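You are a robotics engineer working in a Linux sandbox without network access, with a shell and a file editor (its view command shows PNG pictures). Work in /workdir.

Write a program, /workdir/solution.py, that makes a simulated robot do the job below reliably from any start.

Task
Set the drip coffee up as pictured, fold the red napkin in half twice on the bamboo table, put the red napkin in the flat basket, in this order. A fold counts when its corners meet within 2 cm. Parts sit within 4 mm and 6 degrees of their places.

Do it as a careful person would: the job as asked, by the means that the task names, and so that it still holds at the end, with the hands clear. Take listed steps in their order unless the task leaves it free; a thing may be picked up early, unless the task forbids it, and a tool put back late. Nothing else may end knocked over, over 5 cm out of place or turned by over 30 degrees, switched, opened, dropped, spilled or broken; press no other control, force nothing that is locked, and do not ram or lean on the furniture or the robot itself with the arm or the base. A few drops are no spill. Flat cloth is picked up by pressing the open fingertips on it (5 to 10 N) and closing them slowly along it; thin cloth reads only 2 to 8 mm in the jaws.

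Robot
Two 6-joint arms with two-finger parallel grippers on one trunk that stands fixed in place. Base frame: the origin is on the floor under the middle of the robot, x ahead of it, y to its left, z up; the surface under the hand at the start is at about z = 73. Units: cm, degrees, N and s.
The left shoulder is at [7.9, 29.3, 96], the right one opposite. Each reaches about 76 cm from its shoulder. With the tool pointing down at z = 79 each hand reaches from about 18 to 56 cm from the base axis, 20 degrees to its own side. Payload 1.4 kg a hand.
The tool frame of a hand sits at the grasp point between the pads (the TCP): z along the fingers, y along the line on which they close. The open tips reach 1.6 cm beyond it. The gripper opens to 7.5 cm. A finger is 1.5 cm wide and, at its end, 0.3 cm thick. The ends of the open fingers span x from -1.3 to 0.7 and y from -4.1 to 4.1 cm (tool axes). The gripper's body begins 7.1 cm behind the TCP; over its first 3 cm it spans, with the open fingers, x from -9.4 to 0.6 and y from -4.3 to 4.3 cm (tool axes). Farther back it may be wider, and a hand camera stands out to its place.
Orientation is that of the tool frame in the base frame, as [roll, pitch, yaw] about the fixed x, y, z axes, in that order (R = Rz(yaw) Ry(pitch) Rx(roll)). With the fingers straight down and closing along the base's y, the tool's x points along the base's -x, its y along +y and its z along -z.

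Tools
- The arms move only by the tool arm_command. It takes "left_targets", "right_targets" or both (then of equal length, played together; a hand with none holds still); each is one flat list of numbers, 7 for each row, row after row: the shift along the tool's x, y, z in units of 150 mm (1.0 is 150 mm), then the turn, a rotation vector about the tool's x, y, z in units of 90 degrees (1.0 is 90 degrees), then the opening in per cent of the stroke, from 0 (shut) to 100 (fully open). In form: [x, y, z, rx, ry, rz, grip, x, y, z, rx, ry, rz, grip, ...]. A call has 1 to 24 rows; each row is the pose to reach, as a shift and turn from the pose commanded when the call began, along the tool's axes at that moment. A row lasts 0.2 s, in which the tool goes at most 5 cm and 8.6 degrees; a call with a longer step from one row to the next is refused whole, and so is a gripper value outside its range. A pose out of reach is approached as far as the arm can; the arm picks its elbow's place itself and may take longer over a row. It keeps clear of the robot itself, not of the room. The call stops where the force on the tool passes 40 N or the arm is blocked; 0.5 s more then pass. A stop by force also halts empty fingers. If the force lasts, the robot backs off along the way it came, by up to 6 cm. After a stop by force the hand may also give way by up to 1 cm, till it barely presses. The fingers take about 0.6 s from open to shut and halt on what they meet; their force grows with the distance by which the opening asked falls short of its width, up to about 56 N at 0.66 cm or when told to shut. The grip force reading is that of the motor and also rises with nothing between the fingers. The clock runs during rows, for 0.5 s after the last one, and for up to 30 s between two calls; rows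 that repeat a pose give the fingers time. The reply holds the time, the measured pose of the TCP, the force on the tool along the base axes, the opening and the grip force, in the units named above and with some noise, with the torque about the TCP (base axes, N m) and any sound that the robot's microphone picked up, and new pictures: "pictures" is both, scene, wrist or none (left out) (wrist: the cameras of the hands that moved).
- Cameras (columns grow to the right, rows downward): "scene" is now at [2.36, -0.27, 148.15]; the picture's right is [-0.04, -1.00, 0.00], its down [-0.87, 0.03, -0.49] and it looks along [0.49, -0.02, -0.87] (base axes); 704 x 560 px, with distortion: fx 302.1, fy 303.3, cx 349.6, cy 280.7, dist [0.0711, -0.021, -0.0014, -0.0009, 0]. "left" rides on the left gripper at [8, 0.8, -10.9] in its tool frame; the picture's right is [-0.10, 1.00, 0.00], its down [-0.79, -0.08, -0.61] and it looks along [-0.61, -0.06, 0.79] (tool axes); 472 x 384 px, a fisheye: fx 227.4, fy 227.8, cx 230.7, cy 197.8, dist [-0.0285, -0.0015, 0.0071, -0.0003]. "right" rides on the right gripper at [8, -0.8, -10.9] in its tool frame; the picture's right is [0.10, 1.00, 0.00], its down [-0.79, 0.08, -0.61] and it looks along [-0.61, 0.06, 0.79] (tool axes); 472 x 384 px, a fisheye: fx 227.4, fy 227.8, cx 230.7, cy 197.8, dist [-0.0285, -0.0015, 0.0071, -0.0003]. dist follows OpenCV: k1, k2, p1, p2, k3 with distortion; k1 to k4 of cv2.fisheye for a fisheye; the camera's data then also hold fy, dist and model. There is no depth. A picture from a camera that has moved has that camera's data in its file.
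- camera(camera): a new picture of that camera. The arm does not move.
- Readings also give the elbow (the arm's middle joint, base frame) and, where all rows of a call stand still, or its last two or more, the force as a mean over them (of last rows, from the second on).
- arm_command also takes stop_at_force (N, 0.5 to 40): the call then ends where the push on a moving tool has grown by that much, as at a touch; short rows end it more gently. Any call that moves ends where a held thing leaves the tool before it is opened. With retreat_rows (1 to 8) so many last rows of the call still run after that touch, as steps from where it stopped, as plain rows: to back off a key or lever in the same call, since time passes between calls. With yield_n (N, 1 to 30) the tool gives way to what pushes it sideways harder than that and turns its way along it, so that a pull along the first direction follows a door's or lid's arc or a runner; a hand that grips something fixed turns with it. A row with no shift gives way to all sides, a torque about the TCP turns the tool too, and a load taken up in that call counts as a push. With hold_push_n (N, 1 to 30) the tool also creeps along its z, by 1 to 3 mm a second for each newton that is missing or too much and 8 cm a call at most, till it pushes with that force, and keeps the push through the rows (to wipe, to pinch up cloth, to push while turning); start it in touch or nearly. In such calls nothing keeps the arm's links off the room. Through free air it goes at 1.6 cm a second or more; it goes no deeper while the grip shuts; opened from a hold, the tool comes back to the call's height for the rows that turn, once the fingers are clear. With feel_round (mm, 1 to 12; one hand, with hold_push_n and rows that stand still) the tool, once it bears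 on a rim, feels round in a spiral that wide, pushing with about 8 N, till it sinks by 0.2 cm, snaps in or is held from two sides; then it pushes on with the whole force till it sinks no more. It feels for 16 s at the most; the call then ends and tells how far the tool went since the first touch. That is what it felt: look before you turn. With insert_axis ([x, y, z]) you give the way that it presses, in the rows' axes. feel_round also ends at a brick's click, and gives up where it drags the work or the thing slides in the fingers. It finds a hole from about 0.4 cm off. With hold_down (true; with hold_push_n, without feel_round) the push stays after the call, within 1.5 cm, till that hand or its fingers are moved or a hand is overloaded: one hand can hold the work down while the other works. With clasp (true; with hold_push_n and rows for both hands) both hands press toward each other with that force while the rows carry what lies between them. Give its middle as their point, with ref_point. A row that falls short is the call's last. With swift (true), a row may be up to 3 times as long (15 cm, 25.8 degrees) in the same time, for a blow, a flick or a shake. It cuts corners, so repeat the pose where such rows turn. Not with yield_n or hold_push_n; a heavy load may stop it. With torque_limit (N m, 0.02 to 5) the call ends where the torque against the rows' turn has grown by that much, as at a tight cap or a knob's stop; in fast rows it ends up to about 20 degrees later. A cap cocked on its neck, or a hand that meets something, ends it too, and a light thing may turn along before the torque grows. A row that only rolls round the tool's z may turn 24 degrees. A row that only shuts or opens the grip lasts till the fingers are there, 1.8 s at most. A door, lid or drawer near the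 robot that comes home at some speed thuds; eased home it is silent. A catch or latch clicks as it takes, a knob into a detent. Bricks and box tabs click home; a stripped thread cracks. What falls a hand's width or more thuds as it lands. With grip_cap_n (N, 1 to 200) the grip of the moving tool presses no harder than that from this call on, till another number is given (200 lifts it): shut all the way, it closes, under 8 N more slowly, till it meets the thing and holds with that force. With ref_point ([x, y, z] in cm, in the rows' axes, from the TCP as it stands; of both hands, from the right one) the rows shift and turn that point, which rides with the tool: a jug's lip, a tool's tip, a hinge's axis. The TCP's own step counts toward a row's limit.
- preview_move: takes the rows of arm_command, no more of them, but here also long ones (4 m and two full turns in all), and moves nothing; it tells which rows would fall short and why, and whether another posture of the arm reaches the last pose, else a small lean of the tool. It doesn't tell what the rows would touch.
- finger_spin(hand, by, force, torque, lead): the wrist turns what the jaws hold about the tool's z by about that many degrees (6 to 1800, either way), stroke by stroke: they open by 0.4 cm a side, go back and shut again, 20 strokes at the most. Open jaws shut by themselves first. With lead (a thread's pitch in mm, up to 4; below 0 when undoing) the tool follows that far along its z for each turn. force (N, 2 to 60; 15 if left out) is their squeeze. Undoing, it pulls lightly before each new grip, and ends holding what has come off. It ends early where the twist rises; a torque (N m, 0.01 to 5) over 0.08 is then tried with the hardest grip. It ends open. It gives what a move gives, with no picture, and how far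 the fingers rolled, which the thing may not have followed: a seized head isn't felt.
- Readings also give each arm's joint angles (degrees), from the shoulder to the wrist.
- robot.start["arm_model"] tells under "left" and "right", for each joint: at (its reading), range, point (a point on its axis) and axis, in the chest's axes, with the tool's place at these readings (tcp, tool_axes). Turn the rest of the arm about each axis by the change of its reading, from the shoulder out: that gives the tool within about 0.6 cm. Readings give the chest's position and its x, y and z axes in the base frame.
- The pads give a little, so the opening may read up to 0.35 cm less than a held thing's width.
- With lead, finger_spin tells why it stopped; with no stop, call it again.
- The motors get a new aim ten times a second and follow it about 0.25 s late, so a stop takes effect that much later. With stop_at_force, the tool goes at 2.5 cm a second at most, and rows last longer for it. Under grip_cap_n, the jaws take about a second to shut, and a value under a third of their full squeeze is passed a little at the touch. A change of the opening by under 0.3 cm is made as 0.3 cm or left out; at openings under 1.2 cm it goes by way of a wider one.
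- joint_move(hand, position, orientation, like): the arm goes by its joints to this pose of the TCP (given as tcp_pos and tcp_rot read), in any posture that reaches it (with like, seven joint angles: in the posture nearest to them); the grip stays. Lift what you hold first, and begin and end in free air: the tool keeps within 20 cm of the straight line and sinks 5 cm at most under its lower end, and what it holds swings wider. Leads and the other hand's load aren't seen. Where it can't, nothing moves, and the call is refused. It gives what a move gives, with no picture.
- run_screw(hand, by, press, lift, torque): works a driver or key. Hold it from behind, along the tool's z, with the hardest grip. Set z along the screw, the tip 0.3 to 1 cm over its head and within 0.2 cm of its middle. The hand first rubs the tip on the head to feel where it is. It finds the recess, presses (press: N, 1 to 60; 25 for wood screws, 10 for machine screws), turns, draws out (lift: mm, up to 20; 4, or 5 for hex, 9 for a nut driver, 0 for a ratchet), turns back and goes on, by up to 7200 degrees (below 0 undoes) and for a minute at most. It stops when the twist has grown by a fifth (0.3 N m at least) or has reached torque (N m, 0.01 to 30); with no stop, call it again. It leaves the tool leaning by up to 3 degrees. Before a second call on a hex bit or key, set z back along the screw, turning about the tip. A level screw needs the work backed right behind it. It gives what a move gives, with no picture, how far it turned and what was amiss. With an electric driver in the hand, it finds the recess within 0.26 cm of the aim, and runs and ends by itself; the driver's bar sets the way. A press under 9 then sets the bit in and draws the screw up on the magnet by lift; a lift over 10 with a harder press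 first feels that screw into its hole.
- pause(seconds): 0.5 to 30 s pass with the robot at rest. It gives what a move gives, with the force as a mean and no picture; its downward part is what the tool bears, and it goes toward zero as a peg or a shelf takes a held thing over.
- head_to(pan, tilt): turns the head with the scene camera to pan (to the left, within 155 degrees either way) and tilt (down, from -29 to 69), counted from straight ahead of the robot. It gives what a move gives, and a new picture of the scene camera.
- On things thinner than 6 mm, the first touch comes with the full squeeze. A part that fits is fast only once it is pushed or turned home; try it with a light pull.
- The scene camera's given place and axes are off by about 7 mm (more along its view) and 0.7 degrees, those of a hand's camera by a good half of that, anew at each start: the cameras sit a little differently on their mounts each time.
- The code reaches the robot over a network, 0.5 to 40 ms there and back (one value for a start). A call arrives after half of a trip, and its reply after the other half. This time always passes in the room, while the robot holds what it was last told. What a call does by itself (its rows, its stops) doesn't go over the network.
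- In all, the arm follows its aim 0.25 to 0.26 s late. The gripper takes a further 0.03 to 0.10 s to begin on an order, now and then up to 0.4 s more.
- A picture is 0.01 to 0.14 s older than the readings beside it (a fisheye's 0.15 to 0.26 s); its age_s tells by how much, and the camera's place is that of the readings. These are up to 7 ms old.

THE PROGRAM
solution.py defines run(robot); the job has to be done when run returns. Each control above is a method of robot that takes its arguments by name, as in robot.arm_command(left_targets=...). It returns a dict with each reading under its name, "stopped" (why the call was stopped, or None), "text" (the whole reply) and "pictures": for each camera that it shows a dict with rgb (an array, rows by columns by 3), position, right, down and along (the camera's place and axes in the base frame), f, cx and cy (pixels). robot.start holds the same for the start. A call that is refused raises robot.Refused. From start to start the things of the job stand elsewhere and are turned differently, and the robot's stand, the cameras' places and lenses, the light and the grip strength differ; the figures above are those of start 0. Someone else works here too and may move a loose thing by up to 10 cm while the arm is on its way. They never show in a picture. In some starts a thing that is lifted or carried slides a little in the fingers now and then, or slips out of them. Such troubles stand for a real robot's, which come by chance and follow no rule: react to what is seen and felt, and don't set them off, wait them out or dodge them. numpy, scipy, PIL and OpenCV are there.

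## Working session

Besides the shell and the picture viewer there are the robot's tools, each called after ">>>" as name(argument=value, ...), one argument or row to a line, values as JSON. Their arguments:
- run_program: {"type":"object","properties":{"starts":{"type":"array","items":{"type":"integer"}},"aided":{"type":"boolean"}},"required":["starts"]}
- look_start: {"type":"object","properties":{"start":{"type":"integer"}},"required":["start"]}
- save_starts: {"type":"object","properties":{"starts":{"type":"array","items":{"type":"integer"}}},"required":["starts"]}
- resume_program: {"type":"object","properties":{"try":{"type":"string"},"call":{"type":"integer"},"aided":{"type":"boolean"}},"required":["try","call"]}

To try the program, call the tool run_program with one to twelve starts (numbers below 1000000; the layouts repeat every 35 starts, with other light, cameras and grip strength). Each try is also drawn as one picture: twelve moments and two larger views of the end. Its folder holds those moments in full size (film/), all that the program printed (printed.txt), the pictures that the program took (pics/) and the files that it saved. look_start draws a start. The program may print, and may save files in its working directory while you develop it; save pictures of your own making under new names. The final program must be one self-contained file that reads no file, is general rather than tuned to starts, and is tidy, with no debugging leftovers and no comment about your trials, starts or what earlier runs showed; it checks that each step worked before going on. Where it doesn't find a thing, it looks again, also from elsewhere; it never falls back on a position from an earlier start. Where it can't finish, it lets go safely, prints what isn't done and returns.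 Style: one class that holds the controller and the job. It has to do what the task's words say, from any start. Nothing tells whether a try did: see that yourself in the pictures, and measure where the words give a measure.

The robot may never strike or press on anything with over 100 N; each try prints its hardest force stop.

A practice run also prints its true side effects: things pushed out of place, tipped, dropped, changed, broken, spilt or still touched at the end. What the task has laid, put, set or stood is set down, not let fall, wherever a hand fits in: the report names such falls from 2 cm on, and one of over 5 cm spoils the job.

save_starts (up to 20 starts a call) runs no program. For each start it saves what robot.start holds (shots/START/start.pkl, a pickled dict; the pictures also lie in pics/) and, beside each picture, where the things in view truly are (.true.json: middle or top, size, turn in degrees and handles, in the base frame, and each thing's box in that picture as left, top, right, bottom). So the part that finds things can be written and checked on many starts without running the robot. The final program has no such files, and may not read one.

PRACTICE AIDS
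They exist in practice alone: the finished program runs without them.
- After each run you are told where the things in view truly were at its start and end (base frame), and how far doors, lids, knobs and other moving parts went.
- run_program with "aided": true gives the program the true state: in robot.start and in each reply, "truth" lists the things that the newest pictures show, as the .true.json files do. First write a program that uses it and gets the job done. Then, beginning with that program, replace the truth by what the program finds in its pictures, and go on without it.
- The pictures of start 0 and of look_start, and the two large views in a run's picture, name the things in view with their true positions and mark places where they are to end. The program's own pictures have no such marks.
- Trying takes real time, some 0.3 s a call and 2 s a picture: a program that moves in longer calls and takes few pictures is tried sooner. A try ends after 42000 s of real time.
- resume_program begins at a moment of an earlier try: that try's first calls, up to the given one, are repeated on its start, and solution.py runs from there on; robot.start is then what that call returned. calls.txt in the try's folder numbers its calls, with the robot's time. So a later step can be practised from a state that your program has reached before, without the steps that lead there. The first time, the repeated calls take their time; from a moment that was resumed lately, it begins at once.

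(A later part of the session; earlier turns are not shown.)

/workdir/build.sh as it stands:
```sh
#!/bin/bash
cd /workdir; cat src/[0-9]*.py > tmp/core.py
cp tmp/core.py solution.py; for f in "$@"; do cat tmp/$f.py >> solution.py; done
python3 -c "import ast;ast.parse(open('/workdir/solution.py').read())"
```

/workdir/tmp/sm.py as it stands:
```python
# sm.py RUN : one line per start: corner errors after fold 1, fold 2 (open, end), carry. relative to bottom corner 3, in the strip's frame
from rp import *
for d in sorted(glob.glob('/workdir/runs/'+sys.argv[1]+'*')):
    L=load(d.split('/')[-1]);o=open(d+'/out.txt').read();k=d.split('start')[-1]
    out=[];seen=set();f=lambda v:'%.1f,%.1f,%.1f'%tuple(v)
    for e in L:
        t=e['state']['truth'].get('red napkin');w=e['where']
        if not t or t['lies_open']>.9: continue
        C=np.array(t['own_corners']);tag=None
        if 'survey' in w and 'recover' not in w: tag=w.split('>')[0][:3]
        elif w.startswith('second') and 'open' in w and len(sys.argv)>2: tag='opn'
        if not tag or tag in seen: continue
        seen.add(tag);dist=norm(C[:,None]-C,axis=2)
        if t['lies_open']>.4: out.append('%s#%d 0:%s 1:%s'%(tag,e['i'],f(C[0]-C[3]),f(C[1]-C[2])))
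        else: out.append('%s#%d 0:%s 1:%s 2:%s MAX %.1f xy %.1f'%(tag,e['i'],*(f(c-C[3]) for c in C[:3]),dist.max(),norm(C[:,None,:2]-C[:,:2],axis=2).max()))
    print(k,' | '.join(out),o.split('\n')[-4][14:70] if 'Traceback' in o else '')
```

```bash
cd /workdir && cat > tmp/vars.py <<'E'
VARS={560:dict(),561:dict(low1=.8),563:dict(comb1=1.5,z3=11),566:dict(z3=19),569:dict(low1=.8,z3=11),572:dict(comb1=1.5),579:dict(low1=1.2,z3=19),581:dict(low1=1.2,follow=.25),586:dict(low1=.8,comb1=1.5),594:dict(z3=11)}
E
./build.sh dbg vars x2 && cd tmp && python3 mock.py z3=19 comb1=1.5 6 19 26 | cut -c1-250; python3 mock.py z3=11 3 9 34 | cut -c1-250
```

```text
6 t174 n88  | fir rlee 1.4 stroke at [42.  6.] | sec  at [42.  6.] | sto  at [42.  6.]  [([0., 7., 0.]), ([0., 7., 0.])] [([ 0., 13.,  0.])] [([ 0., 13.,  0.])] [([ 0., 10.,  0.])]
19 t175 n88  | fir rlee 1.8 stroke at [42. 14.] | sec  at [42. 14.] | sto  at [42. 14.]  [([0., 7., 0.]), ([-9., 13.,  0.])] [([ 0., 13.,  0.])] [([ 0., 13.,  0.])] [([ 0., 10.,  0.])]
26 t175 n88  | fir  at [42. 11.] | sec  at [42. 11.] | sto  at [42. 11.]  [([-6.,  7.,  0.]), ([-9.,  7.,  0.])] [([ 0., 13.,  0.])] [([ 0., 13.,  0.])] [([ 0., 10.,  0.])]
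3 t164 n81  | fir  at [47. 14.] | sec  at [47. 14.] | sto  at [47. 14.]  [([0., 7., 0.]), ([0., 7., 0.])] [([ 0., 13.,  0.])] [([ 0., 13.,  0.])] [([ 0., 10.,  0.])]
9 t165 n82  | fir  at [52.  5.] | sec  at [52.  5.] | sto  at [52.  5.]  [([0., 7., 0.]), ([0., 7., 0.])] [([ 0., 13.,  0.])] [([ 0., 13.,  0.])] [([ 0., 10.,  0.])]
34 t164 n82  | fir  at [47. 16.] | sec  at [47. 16.] | sto  at [47. 16.]  [([0., 7., 0.]), ([0., 7., 0.])] [([ 0., 13.,  0.])] [([ 0., 13.,  0.])] [([ 0., 10.,  0.])]
```

>>> run_program(
  starts=[560,561,563,566,569,572,579,581,586,594],
  aided=true,
)

```text
start 560: the program ran to its end; ended at 351 s after 164 calls; force stops 0; side effects: guest press is still touched; picture: runs/032_start560/film.png
truly, at the start (base frame, cm): coffee server middle [54.8, -5.6, 73.9], turned -92.0 degrees; small tumbler middle [38.6, 1.0, 76.9], turned -78.0 degrees; phin cup middle [31.9, -9.8, 76.0], turned -90.0 degrees; phin press middle [29.8, 2.6, 75.0], turned -76.0 degrees; phin lid middle [42.6, -7.6, 74.5], turned -97.0 degrees; milk pot middle [32.0, -17.5, 75.3], turned -90.0 degrees; small tea cup middle [42.6, -16.1, 75.1], turned -94.0 degrees; red napkin middle [46.7, 19.9, 73.0], its own corners [[30.3, 34.8, 73.1], [31.8, 4.6, 73.1], [62.1, 5.6, 73.1], [60.6, 35.8, 73.1]], 100% lying open; bamboo table top [60.0, 36.5, 73.0], turned -90.0 degrees; guest basket top [43.6, -31.4, 73.4], turned -91.0 degrees; flat basket middle [43.6, -31.4, 74.2], turned -91.0 degrees; coffee leaflet middle [77.1, -5.3, 86.3], turned -90.0 degrees
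truly, at the end (base frame, cm): coffee server middle [54.8, -5.6, 73.9], turned -92.0 degrees; small tumbler middle [55.0, -1.9, 78.2], turned -90.0 degrees; phin cup middle [55.2, -1.8, 84.5], turned -48.0 degrees; phin press middle [56.9, -0.9, 89.5], turned -157.0 degrees; phin lid middle [42.6, -7.6, 74.5], turned -97.0 degrees; milk pot middle [32.0, -17.5, 75.3], turned -90.0 degrees; small tea cup middle [42.6, -16.1, 75.1], turned -94.0 degrees; red napkin middle [46.7, 19.9, 73.0], its own corners [[30.3, 34.8, 73.1], [31.8, 4.6, 73.1], [62.1, 5.6, 73.1], [60.6, 35.8, 73.1]], 100% lying open; bamboo table top [60.0, 36.5, 73.0], turned -90.0 degrees; guest basket top [43.6, -31.4, 73.4], turned -91.0 degrees; coffee leaflet middle [77.1, -5.3, 86.3], turned -90.0 degrees; flat basket middle [43.6, -31.4, 74.2], turned -91.0 degrees

start 561: the program ran to its end; ended at 506 s after 229 calls; force stops 0; side effects: none; picture: runs/032_start561/film.png
truly, at the start (base frame, cm): coffee server middle [61.7, -20.1, 73.9], turned -80.0 degrees; small tumbler middle [44.4, -10.0, 76.9], turned -99.0 degrees; phin cup middle [39.4, -19.6, 76.0], turned -87.0 degrees; phin press middle [34.0, -7.3, 75.0], turned -93.0 degrees; phin lid middle [48.2, -19.2, 74.5], turned -87.0 degrees; milk pot middle [39.4, -28.5, 75.3], turned -84.0 degrees; small tea cup middle [48.8, -27.9, 75.1], turned -84.0 degrees; red napkin middle [52.0, 11.3, 73.0], its own corners [[34.8, 25.3, 73.1], [38.0, -4.8, 73.1], [68.2, -2.1, 73.1], [65.0, 27.9, 73.1]], 100% lying open; bamboo table top [65.0, 26.5, 73.0], turned -90.0 degrees; guest basket top [48.1, -43.2, 73.4], turned -91.0 degrees; flat basket middle [48.1, -43.2, 74.2], turned -91.0 degrees
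truly, at the end (base frame, cm): coffee server middle [61.8, -20.1, 73.9], turned -79.0 degrees; small tumbler middle [61.2, -16.3, 78.1], turned -110.0 degrees; phin cup middle [61.2, -16.3, 84.5], turned -118.0 degrees; phin lid middle [61.2, -16.2, 88.4], turned -87.0 degrees; milk pot middle [66.3, -24.1, 76.5], turned 8.0 degrees; small tea cup middle [59.2, -25.5, 76.3], turned -42.0 degrees; red napkin middle [48.2, -43.5, 74.0], its own corners [[56.0, -36.4, 73.5], [56.2, -38.6, 75.6], [56.3, -38.8, 74.6], [55.5, -38.1, 73.5]], 26% lying open; bamboo table top [65.0, 26.5, 73.0], turned -90.0 degrees; guest basket top [48.1, -43.2, 73.4], turned -91.0 degrees; flat basket middle [48.1, -43.2, 74.2], turned -91.0 degrees

start 563: the program ran to its end; ended at 513 s after 233 calls; force stops 0; side effects: none; picture: runs/032_start563/film.png
truly, at the start (base frame, cm): coffee server middle [61.6, -13.7, 73.9], turned -80.0 degrees; small tumbler middle [47.4, -5.9, 76.9], turned -63.0 degrees; phin cup middle [37.1, -13.2, 76.0], turned -85.0 degrees; phin press middle [37.7, -2.9, 75.0], turned -145.0 degrees; phin lid middle [47.8, -14.0, 74.5], turned -90.0 degrees; milk pot middle [37.3, -22.0, 75.3], turned -95.0 degrees; small tea cup middle [46.6, -21.5, 75.1], turned -89.0 degrees; red napkin middle [50.1, 17.5, 73.0], its own corners [[33.8, 32.6, 73.1], [35.1, 2.3, 73.1], [65.4, 3.0, 73.1], [64.1, 33.3, 73.1]], 100% lying open; bamboo table top [65.0, 31.5, 73.0], turned -90.0 degrees; guest basket top [53.9, -37.5, 73.4], turned -92.0 degrees; flat basket middle [53.9, -37.5, 74.2], turned -92.0 degrees
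truly, at the end (base frame, cm): coffee server middle [61.6, -13.7, 73.9], turned -80.0 degrees; small tumbler middle [61.1, -10.0, 78.1], turned -73.0 degrees; phin cup middle [61.2, -10.1, 84.5], turned -114.0 degrees; phin lid middle [61.2, -10.0, 88.4], turned -91.0 degrees; milk pot middle [66.1, -17.8, 76.5], turned -67.0 degrees; small tea cup middle [59.0, -19.1, 76.3], turned -58.0 degrees; red napkin middle [53.7, -39.7, 74.1], its own corners [[60.8, -35.0, 73.5], [62.4, -33.1, 73.5], [60.7, -32.8, 74.6], [60.3, -36.1, 73.5]], 27% lying open; bamboo table top [65.0, 31.5, 73.0], turned -90.0 degrees; guest basket top [53.9, -37.5, 73.4], turned -92.0 degrees; flat basket middle [53.9, -37.5, 74.2], turned -92.0 degrees

start 566: the program ran to its end; ended at 619 s after 267 calls; force stops 0; side effects: none; picture: runs/032_start566/film.png
truly, at the start (base frame, cm): coffee server middle [56.1, -22.8, 73.9], turned -94.0 degrees; small tumbler middle [38.5, -13.8, 76.9], turned -152.0 degrees; phin cup middle [31.0, -23.6, 76.0], turned -172.0 degrees; phin press middle [29.7, -13.2, 75.0], turned -174.0 degrees; phin lid middle [42.5, -23.5, 74.5], turned -86.0 degrees; milk pot middle [33.9, -31.6, 75.3], turned -95.0 degrees; small tea cup middle [42.5, -32.3, 75.1], turned -91.0 degrees; red napkin middle [45.2, 7.6, 73.0], its own corners [[29.3, 23.1, 73.1], [29.8, -7.2, 73.1], [60.2, -7.3, 73.1], [59.6, 23.0, 73.1]], 100% lying open; bamboo table top [60.0, 21.5, 73.0], turned -90.0 degrees; guest basket top [42.6, -47.4, 73.4], turned -85.0 degrees; flat basket middle [42.6, -47.4, 74.2], turned -85.0 degrees; coffee leaflet middle [75.3, -23.4, 86.3], turned -90.0 degrees
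truly, at the end (base frame, cm): coffee server middle [56.2, -22.8, 73.9], turned -94.0 degrees; small tumbler middle [56.6, -19.0, 78.1], turned -168.0 degrees; phin cup middle [56.6, -18.9, 84.5], turned 137.0 degrees; phin lid middle [56.5, -18.9, 88.4], turned -83.0 degrees; milk pot middle [59.4, -27.9, 76.5], turned 8.0 degrees; small tea cup middle [52.4, -27.3, 76.3], turned -55.0 degrees; red napkin middle [43.1, -49.5, 74.3], its own corners [[51.8, -47.0, 73.5], [50.7, -42.9, 73.5], [51.1, -43.9, 74.0], [48.9, -46.8, 73.5]], 24% lying open; bamboo table top [60.0, 21.5, 73.0], turned -90.0 degrees; guest basket top [42.6, -47.4, 73.4], turned -85.0 degrees; flat basket middle [42.6, -47.4, 74.2], turned -85.0 degrees; teal t-shirt middle [51.6, 50.5, 73.2], its own corners (two of the hem, then the upper outer ends) [[29.7, 32.3, 73.2], [27.3, 65.5, 73.2], [61.3, 76.5, 73.3], [64.8, 26.2, 73.3]], the middle of its top edge [71.8, 52.0, 73.2], 100% lying open

start 569: the program ran to its end; ended at 394 s after 176 calls; force stops 0; side effects: guest napkin is still touched; picture: runs/032_start569/film.png
truly, at the start (base frame, cm): coffee server middle [64.5, -24.0, 73.9], turned -90.0 degrees; small tumbler middle [50.0, -13.8, 76.9], turned -97.0 degrees; phin cup middle [43.4, -23.8, 76.0], turned -170.0 degrees; phin press middle [40.1, -12.7, 75.0], turned -91.0 degrees; phin lid middle [52.5, -22.0, 74.5], turned -80.0 degrees; milk pot middle [40.1, -34.0, 75.3], turned -90.0 degrees; small tea cup middle [51.0, -32.2, 75.1], turned -83.0 degrees; red napkin middle [53.2, 6.3, 73.0], its own corners [[39.0, 23.4, 73.1], [36.3, -6.7, 73.1], [66.5, -10.1, 73.1], [69.2, 20.0, 73.1]], 100% lying open; bamboo table top [70.0,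 21.5, 73.0], turned -90.0 degrees; guest basket top [54.0, -48.4, 73.4], turned -94.0 degrees; flat basket middle [54.0, -48.4, 74.2], turned -94.0 degrees
truly, at the end (base frame, cm): coffee server middle [64.5, -24.0, 73.9], turned -90.0 degrees; small tumbler middle [64.5, -20.4, 78.1], turned -109.0 degrees; phin cup middle [64.5, -20.5, 84.5], turned -170.0 degrees; phin lid middle [64.7, -20.5, 88.4], turned -81.0 degrees; milk pot middle [68.1, -28.8, 76.5], turned -41.0 degrees; red napkin middle [53.2, -2.0, 73.4], its own corners [[66.7, 6.6, 73.5], [41.4, 0.7, 76.0], [41.2, 1.6, 74.8], [67.0, 6.7, 73.1]], 47% lying open; bamboo table top [70.0, 21.5, 73.0], turned -90.0 degrees; flat basket middle [54.0, -48.4, 74.2], turned -94.0 degrees

start 572: the program ran to its end; ended at 200 s after 101 calls; force stops 0; side effects: none; picture: runs/032_start572/film.png
truly, at the start (base frame, cm): coffee server middle [61.4, -17.6, 73.9], turned -85.0 degrees; small tumbler middle [43.5, -9.9, 76.9], turned 165.0 degrees; phin cup middle [38.9, -18.8, 76.0], turned 0.0 degrees; phin press middle [32.5, -11.2, 75.0], turned -7.0 degrees; phin lid middle [47.8, -19.0, 74.5], turned -90.0 degrees; milk pot middle [34.2, -27.9, 75.3], turned 20.0 degrees; small tea cup middle [43.3, -27.2, 75.1], turned -78.0 degrees; red napkin middle [48.7, 11.4, 73.0], its own corners [[33.3, 27.4, 73.1], [32.8, -2.9, 73.1], [63.2, -3.9, 73.1], [63.6, 26.3, 73.1]], 100% lying open; bamboo table top [65.0, 26.5, 73.0], turned -90.0 degrees; guest basket top [46.0, -42.3, 73.4], turned -90.0 degrees; flat basket middle [46.0, -42.3, 74.2], turned -90.0 degrees
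truly, at the end (base frame, cm): coffee server middle [61.4, -17.5, 73.9], turned -85.0 degrees; small tumbler middle [61.1, -13.7, 78.1], turned 153.0 degrees; phin cup middle [61.0, -13.7, 84.5], turned -3.0 degrees; phin press middle [61.0, -13.7, 85.4], turned -47.0 degrees; phin lid middle [47.8, -19.0, 74.5], turned -90.0 degrees; milk pot middle [34.2, -27.9, 75.3], turned 20.0 degrees; small tea cup middle [43.3, -27.2, 75.1], turned -78.0 degrees; red napkin middle [48.7, 11.4, 73.0], its own corners [[33.3, 27.4, 73.1], [32.8, -2.9, 73.1], [63.2, -3.9, 73.1], [63.6, 26.3, 73.1]], 100% lying open; bamboo table top [65.0, 26.5, 73.0], turned -90.0 degrees; guest basket top [46.0, -42.3, 73.4], turned -90.0 degrees; flat basket middle [46.0, -42.3, 74.2], turned -90.0 degrees

start 579: the program ran to its end; ended at 614 s after 262 calls; force stops 0; side effects: none; picture: runs/032_start579/film.png
truly, at the start (base frame, cm): coffee server middle [62.2, -14.0, 73.9], turned -91.0 degrees; small tumbler middle [39.5, -4.5, 76.9], turned -81.0 degrees; phin cup middle [32.7, -13.3, 76.0], turned -90.0 degrees; phin press middle [32.1, -2.3, 75.0], turned -88.0 degrees; phin lid middle [41.9, -13.2, 74.5], turned -58.0 degrees; milk pot middle [31.1, -21.8, 75.3], turned 26.0 degrees; small tea cup middle [41.9, -22.9, 75.1], turned -97.0 degrees; red napkin middle [46.3, 16.5, 73.0], its own corners [[29.4, 30.9, 73.1], [31.9, 0.7, 73.1], [62.2, 2.7, 73.1], [59.7, 32.8, 73.1]], 100% lying open; bamboo table top [60.0, 31.5, 73.0], turned -90.0 degrees; guest basket top [41.0, -37.3, 73.4], turned -90.0 degrees; flat basket middle [41.0, -37.3, 74.2], turned -90.0 degrees
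truly, at the end (base frame, cm): coffee server middle [62.3, -14.0, 73.9], turned -91.0 degrees; small tumbler middle [62.5, -10.2, 78.1], turned -98.0 degrees; phin cup middle [62.5, -10.1, 84.5], turned -133.0 degrees; phin lid middle [62.5, -10.1, 88.4], turned -73.0 degrees; milk pot middle [65.8, -18.9, 76.5], turned 8.0 degrees; small tea cup middle [58.6, -18.8, 76.3], turned -126.0 degrees; red napkin middle [40.4, -38.0, 74.3], its own corners [[46.7, -31.7, 73.5], [42.0, -32.4, 75.4], [40.1, -32.3, 75.6], [42.9, -32.1, 73.5]], 22% lying open; bamboo table top [60.0, 31.5, 73.0], turned -90.0 degrees; guest basket top [41.0, -37.3, 73.4], turned -90.0 degrees; flat basket middle [41.0, -37.3, 74.2], turned -90.0 degrees; teal t-shirt middle [51.6, 60.5, 73.2], its own corners (two of the hem, then the upper outer ends) [[29.7, 42.3, 73.2], [27.3, 75.5, 73.2], [61.3, 86.5, 73.3], [64.8, 36.2, 73.3]], the middle of its top edge [71.8, 62.0, 73.2], 100% lying open

start 581: the program ran to its end; ended at 602 s after 254 calls; force stops 0; side effects: none; picture: runs/032_start581/film.png
truly, at the start (base frame, cm): coffee server middle [59.7, -15.0, 73.9], turned -89.0 degrees; small tumbler middle [47.1, -10.2, 76.9], turned -113.0 degrees; phin cup middle [37.8, -18.5, 76.0], turned -93.0 degrees; phin press middle [36.2, -9.0, 75.0], turned 55.0 degrees; phin lid middle [47.8, -19.0, 74.5], turned -90.0 degrees; milk pot middle [37.2, -26.2, 75.3], turned -87.0 degrees; small tea cup middle [44.1, -26.6, 75.1], turned 98.0 degrees; red napkin middle [47.5, 12.2, 73.0], its own corners [[31.3, 27.3, 73.1], [32.4, -2.9, 73.1], [62.8, -2.3, 73.1], [61.6, 27.9, 73.1]], 100% lying open; bamboo table top [65.0, 26.5, 73.0], turned -90.0 degrees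; guest basket top [47.9, -42.0, 73.4], turned -85.0 degrees; flat basket middle [47.9, -42.0, 74.2], turned -85.0 degrees
truly, at the end (base frame, cm): coffee server middle [59.8, -15.0, 73.9], turned -89.0 degrees; small tumbler middle [59.8, -11.4, 78.1], turned -118.0 degrees; phin cup middle [59.8, -11.4, 84.5], turned -135.0 degrees; phin lid middle [59.9, -11.3, 88.4], turned -85.0 degrees; milk pot middle [63.5, -19.8, 76.5], turned -43.0 degrees; small tea cup middle [56.3, -19.8, 76.3], turned 134.0 degrees; red napkin middle [48.0, -40.9, 74.0], its own corners [[56.1, -35.8, 73.5], [56.9, -35.2, 75.2], [52.4, -32.0, 75.6], [55.7, -36.5, 73.5]], 28% lying open; bamboo table top [65.0, 26.5, 73.0], turned -90.0 degrees; guest basket top [47.9, -42.0, 73.4], turned -85.0 degrees; flat basket middle [47.9, -42.0, 74.2], turned -85.0 degrees

start 586: the program ran to its end; ended at 279 s after 127 calls; force stops 0; side effects: none; picture: runs/032_start586/film.png
truly, at the start (base frame, cm): coffee server middle [55.0, -18.4, 73.9], turned -89.0 degrees; small tumbler middle [39.3, -9.7, 76.9], turned -95.0 degrees; phin cup middle [33.0, -18.7, 76.0], turned -90.0 degrees; phin press middle [30.8, -8.3, 75.0], turned -68.0 degrees; phin lid middle [42.7, -18.6, 74.5], turned -80.0 degrees; milk pot middle [28.8, -34.7, 75.3], turned 38.0 degrees; small tea cup middle [34.2, -26.8, 75.1], turned -85.0 degrees; red napkin middle [41.1, 11.3, 73.0], its own corners [[25.7, 27.3, 73.1], [25.2, -2.9, 73.1], [55.5, -4.1, 73.1], [56.1, 26.2, 73.1]], 100% lying open; bamboo table top [60.0, 26.5, 73.0], turned -90.0 degrees; guest basket top [44.1, -43.2, 73.4], turned -88.0 degrees; flat basket middle [44.1, -43.2, 74.2], turned -88.0 degrees
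truly, at the end (base frame, cm): coffee server middle [54.9, -18.4, 73.9], turned -88.0 degrees; small tumbler middle [54.7, -14.7, 78.1], turned -107.0 degrees; phin cup middle [54.6, -14.7, 84.5], turned -132.0 degrees; phin press middle [60.4, -13.3, 76.2], turned -103.0 degrees; phin lid middle [42.7, -18.6, 74.5], turned -80.0 degrees; milk pot middle [28.8, -34.7, 75.3], turned 38.0 degrees; small tea cup middle [34.2, -26.8, 75.1], turned -85.0 degrees; red napkin middle [41.1, 11.3, 73.0], its own corners [[25.7, 27.3, 73.1], [25.2, -2.9, 73.1], [55.5, -4.1, 73.1], [56.1, 26.2, 73.1]], 100% lying open; bamboo table top [60.0, 26.5, 73.0], turned -90.0 degrees; guest basket top [44.1, -43.2, 73.4], turned -88.0 degrees; flat basket middle [44.1, -43.2, 74.2], turned -88.0 degrees; teal t-shirt middle [51.6, 55.5, 73.2], its own corners (two of the hem, then the upper outer ends) [[29.7, 37.3, 73.2], [27.3, 70.5, 73.2], [61.3, 81.5, 73.3], [64.8, 31.2, 73.3]], the middle of its top edge [71.8, 57.0, 73.2], 100% lying open

start 594: the program ran to its end; ended at 477 s after 223 calls; force stops 0; side effects: none; picture: runs/032_start594/film.png
truly, at the start (base frame, cm): coffee server middle [60.2, -13.4, 73.9], turned -90.0 degrees; small tumbler middle [45.1, -4.3, 76.9], turned -144.0 degrees; phin cup middle [38.0, -13.7, 76.0], turned -90.0 degrees; phin press middle [36.4, -3.7, 75.0], turned -113.0 degrees; phin lid middle [47.9, -14.0, 74.5], turned 2.0 degrees; milk pot middle [32.3, -22.2, 75.3], turned 80.0 degrees; small tea cup middle [49.4, -22.1, 75.1], turned -90.0 degrees; red napkin middle [50.1, 15.9, 73.0], its own corners [[34.6, 31.8, 73.1], [34.3, 1.5, 73.1], [64.7, 0.7, 73.1], [64.9, 30.9, 73.1]], 100% lying open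; bamboo table top [65.0, 31.5, 73.0], turned -90.0 degrees; guest basket top [46.3, -37.5, 73.4], turned -94.0 degrees; flat basket middle [46.3, -37.5, 74.2], turned -94.0 degrees
truly, at the end (base frame, cm): coffee server middle [60.2, -13.4, 73.9], turned -90.0 degrees; small tumbler middle [60.3, -9.6, 78.1], turned -156.0 degrees; phin cup middle [60.3, -9.6, 84.5], turned -97.0 degrees; phin lid middle [60.3, -9.5, 88.4], turned 1.0 degrees; milk pot middle [63.8, -18.2, 76.5], turned 86.0 degrees; small tea cup middle [56.6, -18.1, 76.3], turned -68.0 degrees; red napkin middle [45.7, -39.0, 74.1], its own corners [[53.8, -32.0, 73.5], [54.8, -33.9, 74.0], [53.5, -32.9, 74.3], [52.1, -33.5, 73.5]], 27% lying open; bamboo table top [65.0, 31.5, 73.0], turned -90.0 degrees; guest basket top [46.3, -37.5, 73.4], turned -94.0 degrees; flat basket middle [46.3, -37.5, 74.2], turned -94.0 degrees
```

```bash
cd /workdir && python3 tmp/sm.py 032 o; for s in 560 561 563 566 569 572 579 581 586 594; do echo "== $s"; grep -a '^>>\|Error' runs/032_start$s/out.txt | cut -c1-150 | head -12; done
```

```text
560   steps farther than a row can; nothing moved
561 sec#114 0:0.7,-0.6,0.5 1:1.2,-1.0,0.1 | opn#136 0:-0.3,0.7,0.4 1:-3.3,-3.0,3.9 2:-9.4,-9.7,0.4 MAX 13.8 xy 13.8 | sto#151 0:-0.7,1.5,0.0 1:-0.6,0.3,2.2 2:-7.9,-5.3,2.2 MAX 10.1 xy 9.9 | sur#164 0:0.5,1.7,0.0 1:0.7,-0.5,2.1 2:0.8,-0.7,1.1 MAX 3.0 xy 2.4 
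563 sec#122 0:-1.0,1.2,0.1 1:0.0,0.4,0.0 | opn#144 0:-0.9,1.1,0.1 1:-3.2,-1.3,4.7 2:-3.2,-1.3,2.1 MAX 5.8 xy 3.5 | sto#159 0:-1.7,1.5,0.0 1:0.5,1.8,0.2 2:-1.4,1.2,1.2 MAX 2.3 xy 2.3 | sur#172 0:0.5,1.1,0.0 1:2.1,3.0,0.0 2:0.4,3.3,1.1 MAX 3.7 xy 3.7 
566 sec#153 0:0.9,0.0,0.6 1:1.8,1.3,0.3 | opn#175 0:0.9,1.0,0.0 1:-1.7,-0.4,2.8 2:-1.9,-2.0,1.8 MAX 4.5 xy 4.1 | sto#190 0:0.8,1.2,0.0 1:1.1,1.2,0.8 2:1.7,-0.4,1.2 MAX 2.2 xy 1.8 | sur#203 0:2.9,-0.2,0.0 1:1.8,3.9,0.0 2:2.2,2.9,0.5 MAX 4.3 xy 4.3 
569 sec#120 0:-0.3,-0.4,0.5 1:0.7,-1.3,0.2 the fingers did not catch the napkin
572  not found: press
579 sec#144 0:0.4,-1.1,0.5 1:0.8,-1.0,0.2 | opn#166 0:-0.3,1.0,0.0 1:-3.7,-1.3,2.2 2:-3.6,-1.6,1.8 MAX 4.7 xy 4.2 | sto#181 0:-0.8,1.6,0.0 1:-4.8,-3.1,1.5 2:-6.4,-3.6,0.6 MAX 7.7 xy 7.6 | sur#194 0:3.8,0.4,0.0 1:-0.9,-0.3,1.9 2:-2.8,-0.2,2.1 MAX 7.0 xy 6.6 
581 sec#139 0:0.0,-0.3,0.7 1:0.9,-0.7,0.2 | opn#161 0:-0.9,1.2,0.0 1:-3.5,-0.4,3.6 2:-3.5,-0.6,2.7 MAX 5.0 xy 3.6 | sto#176 0:-0.8,1.3,0.0 1:1.9,0.0,0.8 2:-2.5,1.4,0.8 MAX 4.6 xy 4.6 | sur#189 0:0.4,0.7,0.0 1:1.2,1.3,1.7 2:-3.3,4.5,2.1 MAX 6.0 xy 5.6 
586  not found: press
594 sec#114 0:-0.6,0.5,0.5 1:0.6,-0.6,0.2 | opn#136 0:-0.7,0.9,0.2 1:-3.6,-1.0,4.9 2:-3.7,-1.0,3.5 MAX 6.2 xy 3.8 | sto#151 0:-1.5,1.8,0.0 1:0.2,1.4,0.3 2:-0.9,1.1,0.5 MAX 2.3 xy 2.3 | sur#164 0:1.7,1.5,0.0 1:2.7,-0.4,0.5 2:1.4,0.6,0.8 MAX 2.8 xy 2.7 
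== 560
>> the press does not go into its place
>> answer
== 561
>> the tumbler has been moved
== 563
== 566
== 569
    raise RuntimeError('the fingers did not catch the napkin')
RuntimeError: the fingers did not catch the napkin
>> imeError('the fingers did not catch the napkin')
RuntimeError: the fingers did not catch the napkin
== 572
>> the press does not sit in its place
>> not found: press
>> not found: press
>> not found: press
>> not found: press
>> not found: press
    raise RuntimeError('not found: ' + ', '.join(lost))
RuntimeError: not found: press
>> 2, in survey
    raise RuntimeError('not found: ' + ', '.join(lost))
RuntimeError: not found: press
== 579
>> the pot is not between the fingers
== 581
== 586
>> the press does not sit in its place
>> not found: press
>> not found: press
>> not found: press
>> not found: press
>> not found: press
    raise RuntimeError('not found: ' + ', '.join(lost))
RuntimeError: not found: press
>> 2, in survey
    raise RuntimeError('not found: ' + ', '.join(lost))
RuntimeError: not found: press
== 594
```

```bash
cd /workdir && cat tmp/lg.py | head -30; cat tmp/ov2.py; grep -an 'press' runs/032_start572/out.txt | grep -av '^.*pre[:!?][0-9/]* *$' | cut -c1-220 | head -40
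```

```text
import sys,re,glob
run=sys.argv[1];a=int(sys.argv[2]) if len(sys.argv)>2 else 0;b=int(sys.argv[3]) if len(sys.argv)>3 else 9999
L=open(glob.glob('/workdir/runs/'+run+'/out.txt')[0]).read().split('\n');obs=''
def sq(s): return re.sub(r'\s+',' ',s).replace('[ ','[').replace(' ]',']').replace('0.','.').replace('. ',' ')
def sq(s): return re.sub(r'(?<![\d])0\.(?=\d)','.',re.sub(r'\s+',' ',s).replace('[ ','[').replace(' ]',']'))
for l in L:
    if l.startswith('  obs'): obs+=' '+sq(l.strip().replace('tilt ','t').replace('obs','o'));continue
    m=re.match(r'#(\d+) t(\d+) w\d+ (\S*) (\w) (\d+) (\[.*?\]) lag (\[.*?\]) F (\[.*?\]) gap (\S+) (\S+) ?(.*)',l)
    if m:
        if a<=int(m[1])<=b: print(m[1],m[3][-14:],m[4],sq(m[6]) if 'v' in sys.argv else '','L'+sq(m[7]) if 'v' in sys.argv else '','F'+m[8].replace(' ','') if 'f' in sys.argv else '','g'+m[9],m[11],obs)
        obs=''
    elif l.strip() and not l.startswith('  ') : print(obs,l[:200]);obs=''
# ov2.py cols scale run:obs,obs ... 
from rp import *
ims=[];sc=float(sys.argv[2])
for spec in sys.argv[3:]:
  run,obs=spec.split(':');L=load(run.replace('_','_start'))
  for a in obs.split(','):
    e=L[int(a)];p=pic(e);im=p['rgb'][...,::-1]
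    if e['cam']=='scene':
        u=project(p,carry(invert(camera_pose(p)),e['state']['truth']['red napkin']['centre']))
        im=cv2.resize(cv2.getRectSubPix(np.ascontiguousarray(im),(140,90),tuple(u)),(280,180),interpolation=cv2.INTER_CUBIC)
    else: im=im[50:266,68:404][::-1,::-1];im=cv2.resize(im,(280,180),interpolation=cv2.INTER_AREA) if sc<=1 else im
    im=cv2.resize(im,(int(280*sc),int(180*sc)),interpolation=cv2.INTER_CUBIC);cv2.putText(im,run[4:]+':'+a+e['cam'][0],(3,14),0,.5,(0,0,0),2);ims.append(im)
cv2.imwrite('/workdir/tmp/a.png',mont(ims,int(sys.argv[1])))
64:  obs27 r  ser:93 phi?43 lid:81 pre:100  | press off [-28.61   2.05 -10.35] tilt 0.5 ERR [-0.1  -0.45  0.05] ttilt 0
66:  obs28 r  ser:89 lid:70 pre:89 tum?11  | press off [-28.61   2.04 -10.35] tilt 0.5 ERR [-0.1  -0.46  0.05] ttilt 0
68:  obs29 r  ser:89 lid:70 pre:81 tum?8  | press off [-28.61   2.04 -10.34] tilt 0.5 ERR [-0.11 -0.46  0.06] ttilt 0
72:  obs30 r  ser:93 lid:79 pre:96 tum?16  | press off [-28.91   1.93  -8.64] tilt 0.8 ERR [-0.18 -0.47  0.06] ttilt 0
74:  obs31 r  ser:100 phi:72 pre:96  | press off [-0.17  0.32  6.44] tilt 0.9 ERR [-0.05  0.    0.14] ttilt 1
76:  obs32 r  ser:96 phi:75 pre:90  | press off [-0.02 -0.06  5.34] tilt 0.8 ERR [0.   0.05 0.14] ttilt 0
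78:  obs33 r  ser:96 phi:70 pre:65  | press off [-0.12 -0.09  4.41] tilt 0.8 ERR [0.   0.01 0.11] ttilt 0
80:  obs34 r  ser:100 phi:75 pre:87  | press off [ 0.13 -0.01  4.99] tilt 0.4 ERR [-0.08  0.08  0.09] ttilt 1
82:  obs35 r  ser:98 phi:78 pre:90  | press off [ 0.12 -0.01  5.07] tilt 0.2 ERR [0.01 0.08 0.07] ttilt 1
84:  obs36 r  ser:98 phi:82 pre:84  | press off [ 0.07 -0.03  4.79] tilt 0.2 ERR [-0.03  0.07  0.09] ttilt 1
86:  obs37 r  ser:98 phi:67 pre:84  | press off [ 0.08 -0.07  4.87] tilt 0.5 ERR [-0.01  0.04  0.07] ttilt 0
88:  obs38 r  ser:98 phi:73 pre!0/0  | press off [-0.15 -0.09  4.13] tilt 0.6 ERR [-0.04  0.02  0.13] ttilt 0
90:  obs39 r  ser:96 phi:68  | press off [-0.    0.    3.69] tilt 0.3 ERR [0.   0.01 0.09] ttilt 0
92:  obs40 r  ser:96 phi:61  | press off [0.06 0.12 2.87] tilt 0.3 ERR [0.05 0.11 0.07] ttilt 1
94:  obs41 r  ser:98 phi:75  | press off [-0.03  0.02  2.09] tilt 0.1 ERR [0.07 0.02 0.09] ttilt 1
96:  obs42 r  ser:97 phi:81  | press off [0.08 0.06 1.43] tilt 0.2 ERR [0.08 0.06 0.13] ttilt 1
98:  obs43 r  ser:97 phi:81  | press off [0.01 0.05 0.66] tilt 0.1 ERR [0.11 0.04 0.06] ttilt 1
100:  obs44 r  ser:94 phi:77  | press off [0.07 0.07 0.11] tilt 0.2 ERR [0.06 0.07 0.11] ttilt 1
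103:  obs45 r  ser:93 phi:77  | press off [-0. -0. -0.] tilt 0.0 ERR [-0.01 -0.   -0.  ] ttilt 0
105:  obs46 r  ser:97 phi:75  | press off [-0. -0. -0.] tilt 0.1 ERR [-0. -0. -0.] ttilt 0
107:>> the press does not sit in its place
109:  obs47 s  ser:93 phi?48 lid:94 tea:84 pot:85 bas:95  | press off [-0.01 -0.   -0.  ] tilt 0.1 ERR [-0.01  0.   -0.  ] ttilt 0
112:  obs48 s  ser:94 phi:60 lid:88 tea:86 pot:76 bas:98  | press off [-0.01  0.    0.  ] tilt 0.1 ERR [-0.01  0.    0.  ] ttilt 0
113:  obs49 s  ser:95 phi:54 lid:96 tea:89 pot:82 bas:93  | press off [-0.02  0.01  0.  ] tilt 0.1 ERR [-0.02  0.01  0.  ] ttilt 0
114:>> not found: press
117:  obs50 s  ser:93 phi:56 lid:92 tea:82 pot:85 bas:95  | press off [-0.02  0.01  0.  ] tilt 0.1 ERR [-0.02  0.01  0.  ] ttilt 0
120:  obs51 s  ser:93 phi:56 lid:90 tea:86 pot:76 bas:96  | press off [-0.02  0.01  0.  ] tilt 0.0 ERR [-0.02  0.01  0.  ] ttilt 0
122:  obs52 s  ser:95 phi:52 lid:92 tea:91 pot:79 bas:95  | press off [-0.03  0.02  0.  ] tilt 0.0 ERR [-0.03  0.02  0.  ] ttilt 0
123:>> not found: press
126:  obs53 s  ser:94 phi:58 lid:94 tea:86 pot:88 bas:96  | press off [-0.03  0.02  0.  ] tilt 0.0 ERR [-0.03  0.02  0.  ] ttilt 0
129:  obs54 s  ser:93 phi:53 lid:94 tea:89 pot:88 bas:95  | press off [-0.03  0.03  0.  ] tilt 0.0 ERR [-0.03  0.03  0.  ] ttilt 0
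132:  obs55 s  ser:94 phi:61 lid:100 tea:89 pot:88 bas:90  | press off [-0.04  0.03  0.  ] tilt 0.0 ERR [-0.04  0.03  0.  ] ttilt 0
133:>> not found: press
136:  obs56 s  ser:93 phi:58 lid:94 tea:84 pot:88 bas:93  | press off [-0.04  0.03  0.  ] tilt 0.0 ERR [-0.04  0.03  0.  ] ttilt 0
139:  obs57 s  ser:92 phi:58 lid:86 tea:89 pot:85 bas:96  | press off [-0.04  0.04  0.  ] tilt 0.1 ERR [-0.05  0.04  0.  ] ttilt 0
142:  obs58 s  ser:94 phi:52 lid:96 tea:89 pot:82 bas:96  | press off [-0.05  0.05  0.  ] tilt 0.1 ERR [-0.05  0.04  0.  ] ttilt 0
143:>> not found: press
146:  obs59 s  ser:93 phi:56 lid:94 tea:89 pot:88 bas:93  | press off [-0.05  0.05  0.  ] tilt 0.1 ERR [-0.05  0.04  0.  ] ttilt 0
149:  obs60 s  ser:92 phi:56 lid:90 tea:89 pot:88 bas:96  | press off [-0.05  0.05  0.  ] tilt 0.1 ERR [-0.06  0.05  0.  ] ttilt 0
151:  obs61 s  ser:95 phi:54 lid:98 tea:91 pot:88 bas:96  | press off [-0.06  0.06  0.  ] tilt 0.1 ERR [-0.06  0.05  0.  ] ttilt 0
```

```bash
cd /workdir && python3 tmp/lg.py 032_start586 28 75 f | cut -c1-230
```

```text
 {'low1': 0.8, 'comb1': 1.5}
28 set_down>nudge r   F[-1.6,0.2,3.0] g5.42   o23 r ser:95 tum:67 | tumbler off [.26 -.1 .73] t.9 ERR [-.04 .1 -.02] tt2
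29 set_down>nudge r   F[2.4,-0.7,3.0] g5.42   o24 r ser:94 tum:76 | tumbler off [.25 -.11 .77] t.8 ERR [-.04 .09 .02] tt2
30 set_down>nudge r   F[0.1,0.3,2.2] g5.42   o25 r ser:95 tum:75 | tumbler off [.25 -.11 .72] t.9 ERR [-.05 .08 -.03] tt2
31 set_down>nudge r   F[1.1,-0.2,-0.5] g5.42   o26 r ser:97 tum:76 | tumbler off [-.33 .02 .61] t.5 ERR [-.03 .11 .06] tt1
32 set_down>nudge r   F[-0.9,-1.1,-0.7] g5.42   o27 r ser:100 lid:100 tum:82 | tumbler off [-.47 .07 1.22] t1.0 ERR [.06 .07 -.04] tt1
33 set_down>nudge r   F[4.2,1.1,-1.5] g5.42   o28 r ser:96 tum:82 | tumbler off [-.07 .13 1.07] t.4 ERR [.01 -0. .12] tt1
34 set_down>nudge r   F[-0.2,-0.2,-1.7] g5.42   o29 r ser:98 tum:77 | tumbler off [-.01 .18 1.3] t.3 ERR [.06 .05 .05] tt1
35 set_down>nudge r   F[0.5,-0.7,-0.9] g5.42   o30 r ser:95 lid:86 tum:78 | tumbler off [-.11 0. 1.13] t.0 ERR [.06 .09 -.02] tt1
36 set_down>nudge r   F[0.7,1.0,-0.8] g5.42   o31 r ser:100 tum:78 | tumbler off [.02 .04 1.49] t.2 ERR [-.03 .03 .04] tt1
37 set_down>nudge r   F[-1.0,-0.1,-0.7] g5.42   o32 r ser:93 tum:85 | tumbler off [.12 .04 .91] t.7 ERR [.05 .01 -.05] tt2
38 set_down>nudge r   F[3.8,0.6,-1.7] g5.42   o33 r ser:95 tum:78 | tumbler off [.01 .01 .12] t.4 ERR [-.06 .1 .07] tt1
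39 let_go>fingers r   F[-0.8,0.8,0.0] g5.83  
40 let_go>fingers r   F[0.4,0.0,-0.1] g6.84   o34 r ser:95 tum:83 | tumbler off [.01 -.01 .04] t.8 ERR [.01 .01 -.02] tt0
41 et_go>withdraw r   F[2.8,0.5,0.3] g6.84   o35 r ser:100 lid:80 tum:86 | tumbler off [.01 -.01 .04] t.9 ERR [.02 .02 -.02] tt0
42 take>travel r   F[-1.0,0.5,0.0] g7.51   o36 r ser:97 phi:89 lid:95 tea:84 pre:89 tum?14 | phin off [-21.82 -4.09 -8.49] t.8 ERR [.03 -.05 .01] tt0
43 take r   F[0.2,-0.4,-0.2] g7.51   o37 r ser:94 phi:87 lid:88 tea:86 | phin off [-21.81 -4.12 -8.48] t.8 ERR [.03 -.09 .02] tt0
44 take>nudge r   F[-0.2,0.3,0.5] g7.51   o38 r ser:93 phi:90 lid:90 tea:81 | phin off [-21.82 -4.12 -8.48] t.8 ERR [.03 -.09 .02] tt0
45 take>fingers r   F[-0.1,0.0,0.2] g5.8  
46 take>fingers r   F[0.4,-0.4,-0.1] g5.34  
47 take r   F[-0.4,0.0,-0.9] g5.34   o39 r ser:92 phi:94 lid:95 tea:81 pre:100 | phin off [-22.09 -4.18 -6.73] t.3 ERR [-.01 -.03 -.03] tt1
48 et_down>travel r   F[0.7,0.2,-0.3] g5.34   o40 r ser:100 phi:90 tum:81 | phin off [-.17 .69 2.42] t1.0 ERR [-.02 .09 -.08] tt1
49 set_down>nudge r   F[-0.4,0.2,-0.3] g5.34   o41 r ser:100 phi:79 | phin off [-.16 -.16 1.39] t.4 ERR [.01 .07 -.01] tt1
50 set_down>nudge r   F[-0.7,-0.1,0.0] g5.34   o42 r ser:100 phi:83 | phin off [-.02 -.12 1.06] t.8 ERR [.02 .11 -.04] tt0
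51 set_down>nudge r   F[-0.2,-0.1,-1.4] g5.34   o43 r ser:100 phi:83 | phin off [-.02 -.1 1.07] t.9 ERR [.02 .12 -.03] tt0
52 set_down>nudge r   F[-2.1,-0.2,-1.1] g5.34   o44 r ser:100 phi:83 | phin off [.01 -.08 1.2] t.9 ERR [-.04 .04 -.1] tt0
53 set_down>nudge r   F[-0.7,0.0,-0.2] g5.34   o45 r ser:98 phi:79 | phin off [.04 -.09 .61] t1.1 ERR [-.03 .13 -.09] tt0
54 set_down>nudge r   F[-0.7,0.3,0.2] g5.34   o46 r ser:100 phi:79 | phin off [.02 -.02 -.07] t1.0 ERR [-.05 .09 -.07] tt0
55 let_go>fingers r   F[0.3,0.0,0.3] g5.74  
56 let_go>fingers r   F[-0.4,-0.7,-0.6] g6.73   o47 r ser:100 phi:84 | phin off [-.01 -.02 -.04] t1.1 ERR [-.08 .11 -.04] tt0
57 et_go>withdraw r   F[0.3,0.5,-0.4] g6.73   o48 r ser:100 phi:82 | phin off [-.01 -.02 -.04] t1.1 ERR [-.08 .1 -.04] tt0
58 take>travel r   F[2.1,0.4,1.0] g6.73  
59 take>travel r   F[-0.1,0.8,0.4] g3.45   o49 r phi:89 lid:89 pre:97 tum?30 | press off [-24.06 6.32 -10.42] t.4 ERR [.05 -.19 -.02] tt0
60 take r   F[0.1,0.4,-0.2] g3.45   o50 r lid:80 pre:94 tum?3 | press off [-24.06 6.32 -10.41] t.4 ERR [.04 -.19 -.01] tt0
61 take>nudge r   F[-0.4,-0.1,0.3] g3.45   o51 r lid:78 pre:100 tum?32 | press off [-24.06 6.31 -10.4] t.4 ERR [.04 -.2 -0.] tt0
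62 take>fingers r   F[0.9,0.0,0.7] g1.83  
63 take>fingers r   F[-0.5,0.0,-0.6] g1.19  
64 take r   F[0.3,-0.1,-0.4] g1.19   o52 r lid:85 pre:96 tum?13 | press off [-24.3 6.21 -8.62] t.5 ERR [.01 -.19 -.02] tt0
66 et_down>travel r   F[-0.6,0.4,-0.2] g1.19   o53 r ser:100 phi:81 pre:89 | press off [-.06 .54 6.46] t1.5 ERR [.07 .01 .06] tt1
67 set_down>nudge r   F[-0.4,0.5,0.1] g1.19   o54 r ser:100 phi:75 pre:89 | press off [.02 .01 5.4] t.8 ERR [.04 .01 .1] tt0
68 set_down>nudge r   F[0.7,0.5,-0.8] g1.19   o55 r ser:98 phi:80 pre:78 | press off [.04 -.04 4.79] t.3 ERR [.04 -.04 .09] tt1
69 set_down>nudge r   F[-0.1,0.3,0.2] g1.19   o56 r ser:100 phi:65 pre:28/89 | press off [-1.92 -.68 5.58] t1.5 ERR [-1.88 -.58 1.48] tt1
70 set_down>nudge r   F[-0.6,-0.8,2.7] g1.19   o57 r ser:100 phi?3 pre:51 | press off [.24 -.13 5.51] t1.7 ERR [-.82 -.33 1.51] tt1
71 set_down>nudge r   F[-0.4,-0.7,1.5] g1.19   o58 r ser:98 phi?17 pre!43/58 | press off [.28 -.1 5.52] t1.0 ERR [-.86 -.4 1.52] tt1
72 set_down>nudge r   F[0.5,0.3,3.2] g1.19   o59 r ser:98 phi?5 pre:25/60 | press off [-.23 -.16 5.71] t6.6 ERR [-1.55 -.53 1.7] tt1
73 set_down>nudge r   F[0.7,-0.6,1.3] g1.19   o60 r ser!25/42 phi?24 pre!21/58 | press off [-.96 -.25 4.54] t2.2 ERR [-3.32 -.89 .44] tt1
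74 set_down>nudge r   F[0.9,-0.3,5.1] g1.19   o61 r ser:100 phi:69 pre:21/61 | press off [-1.59 -.59 5.7] t.8 ERR [-3.67 -1.08 1.6] tt0
75 set_down>nudge r   F[-3.0,-1.0,5.1] g1.19   o62 r ser?27 phi?7 pre:32/62 | press off [.75 .07 7.98] t.4 ERR [-1.43 -.42 3.88] tt4
 >> the press does not sit in its place
 o77 s ser:90 phi:65 lid:100 tea:91 pot:88 bas:93 | press off [.04 -.01 -0.] t.2 ERR [-5.76 -1.41 9.2] tt0 >> not found: press
 o80 s ser:93 phi:68 lid:100 tea:97 pot:82 bas:89 | press off [.06 -.02 -0.] t.2 ERR [-5.74 -1.42 9.2] tt0 >> not found: press
 o83 s ser:93 phi:69 lid:100 tea:91 pot:85 bas:89 | press off [.08 -.04 -.01] t.2 ERR [-5.72 -1.43 9.19] tt0 >> not found: press
 o86 s ser:97 phi:73 lid:100 tea:93 pot:82 bas:85 | press off [.1 -.04 -.01] t.2 ERR [-5.7 -1.44 9.19] tt0 >> not found: press
 o89 s ser:93 phi:65 lid:100 tea:91 pot:82 bas:93 | press off [.11 -.05 -.01] t.2 ERR [-5.69 -1.45 9.19] tt0 >> not found: press
 Traceback (most recent call last):
 RuntimeError: not found: press
 >> 2, in survey
 RuntimeError: not found: press
 END 127 22.470704007
```

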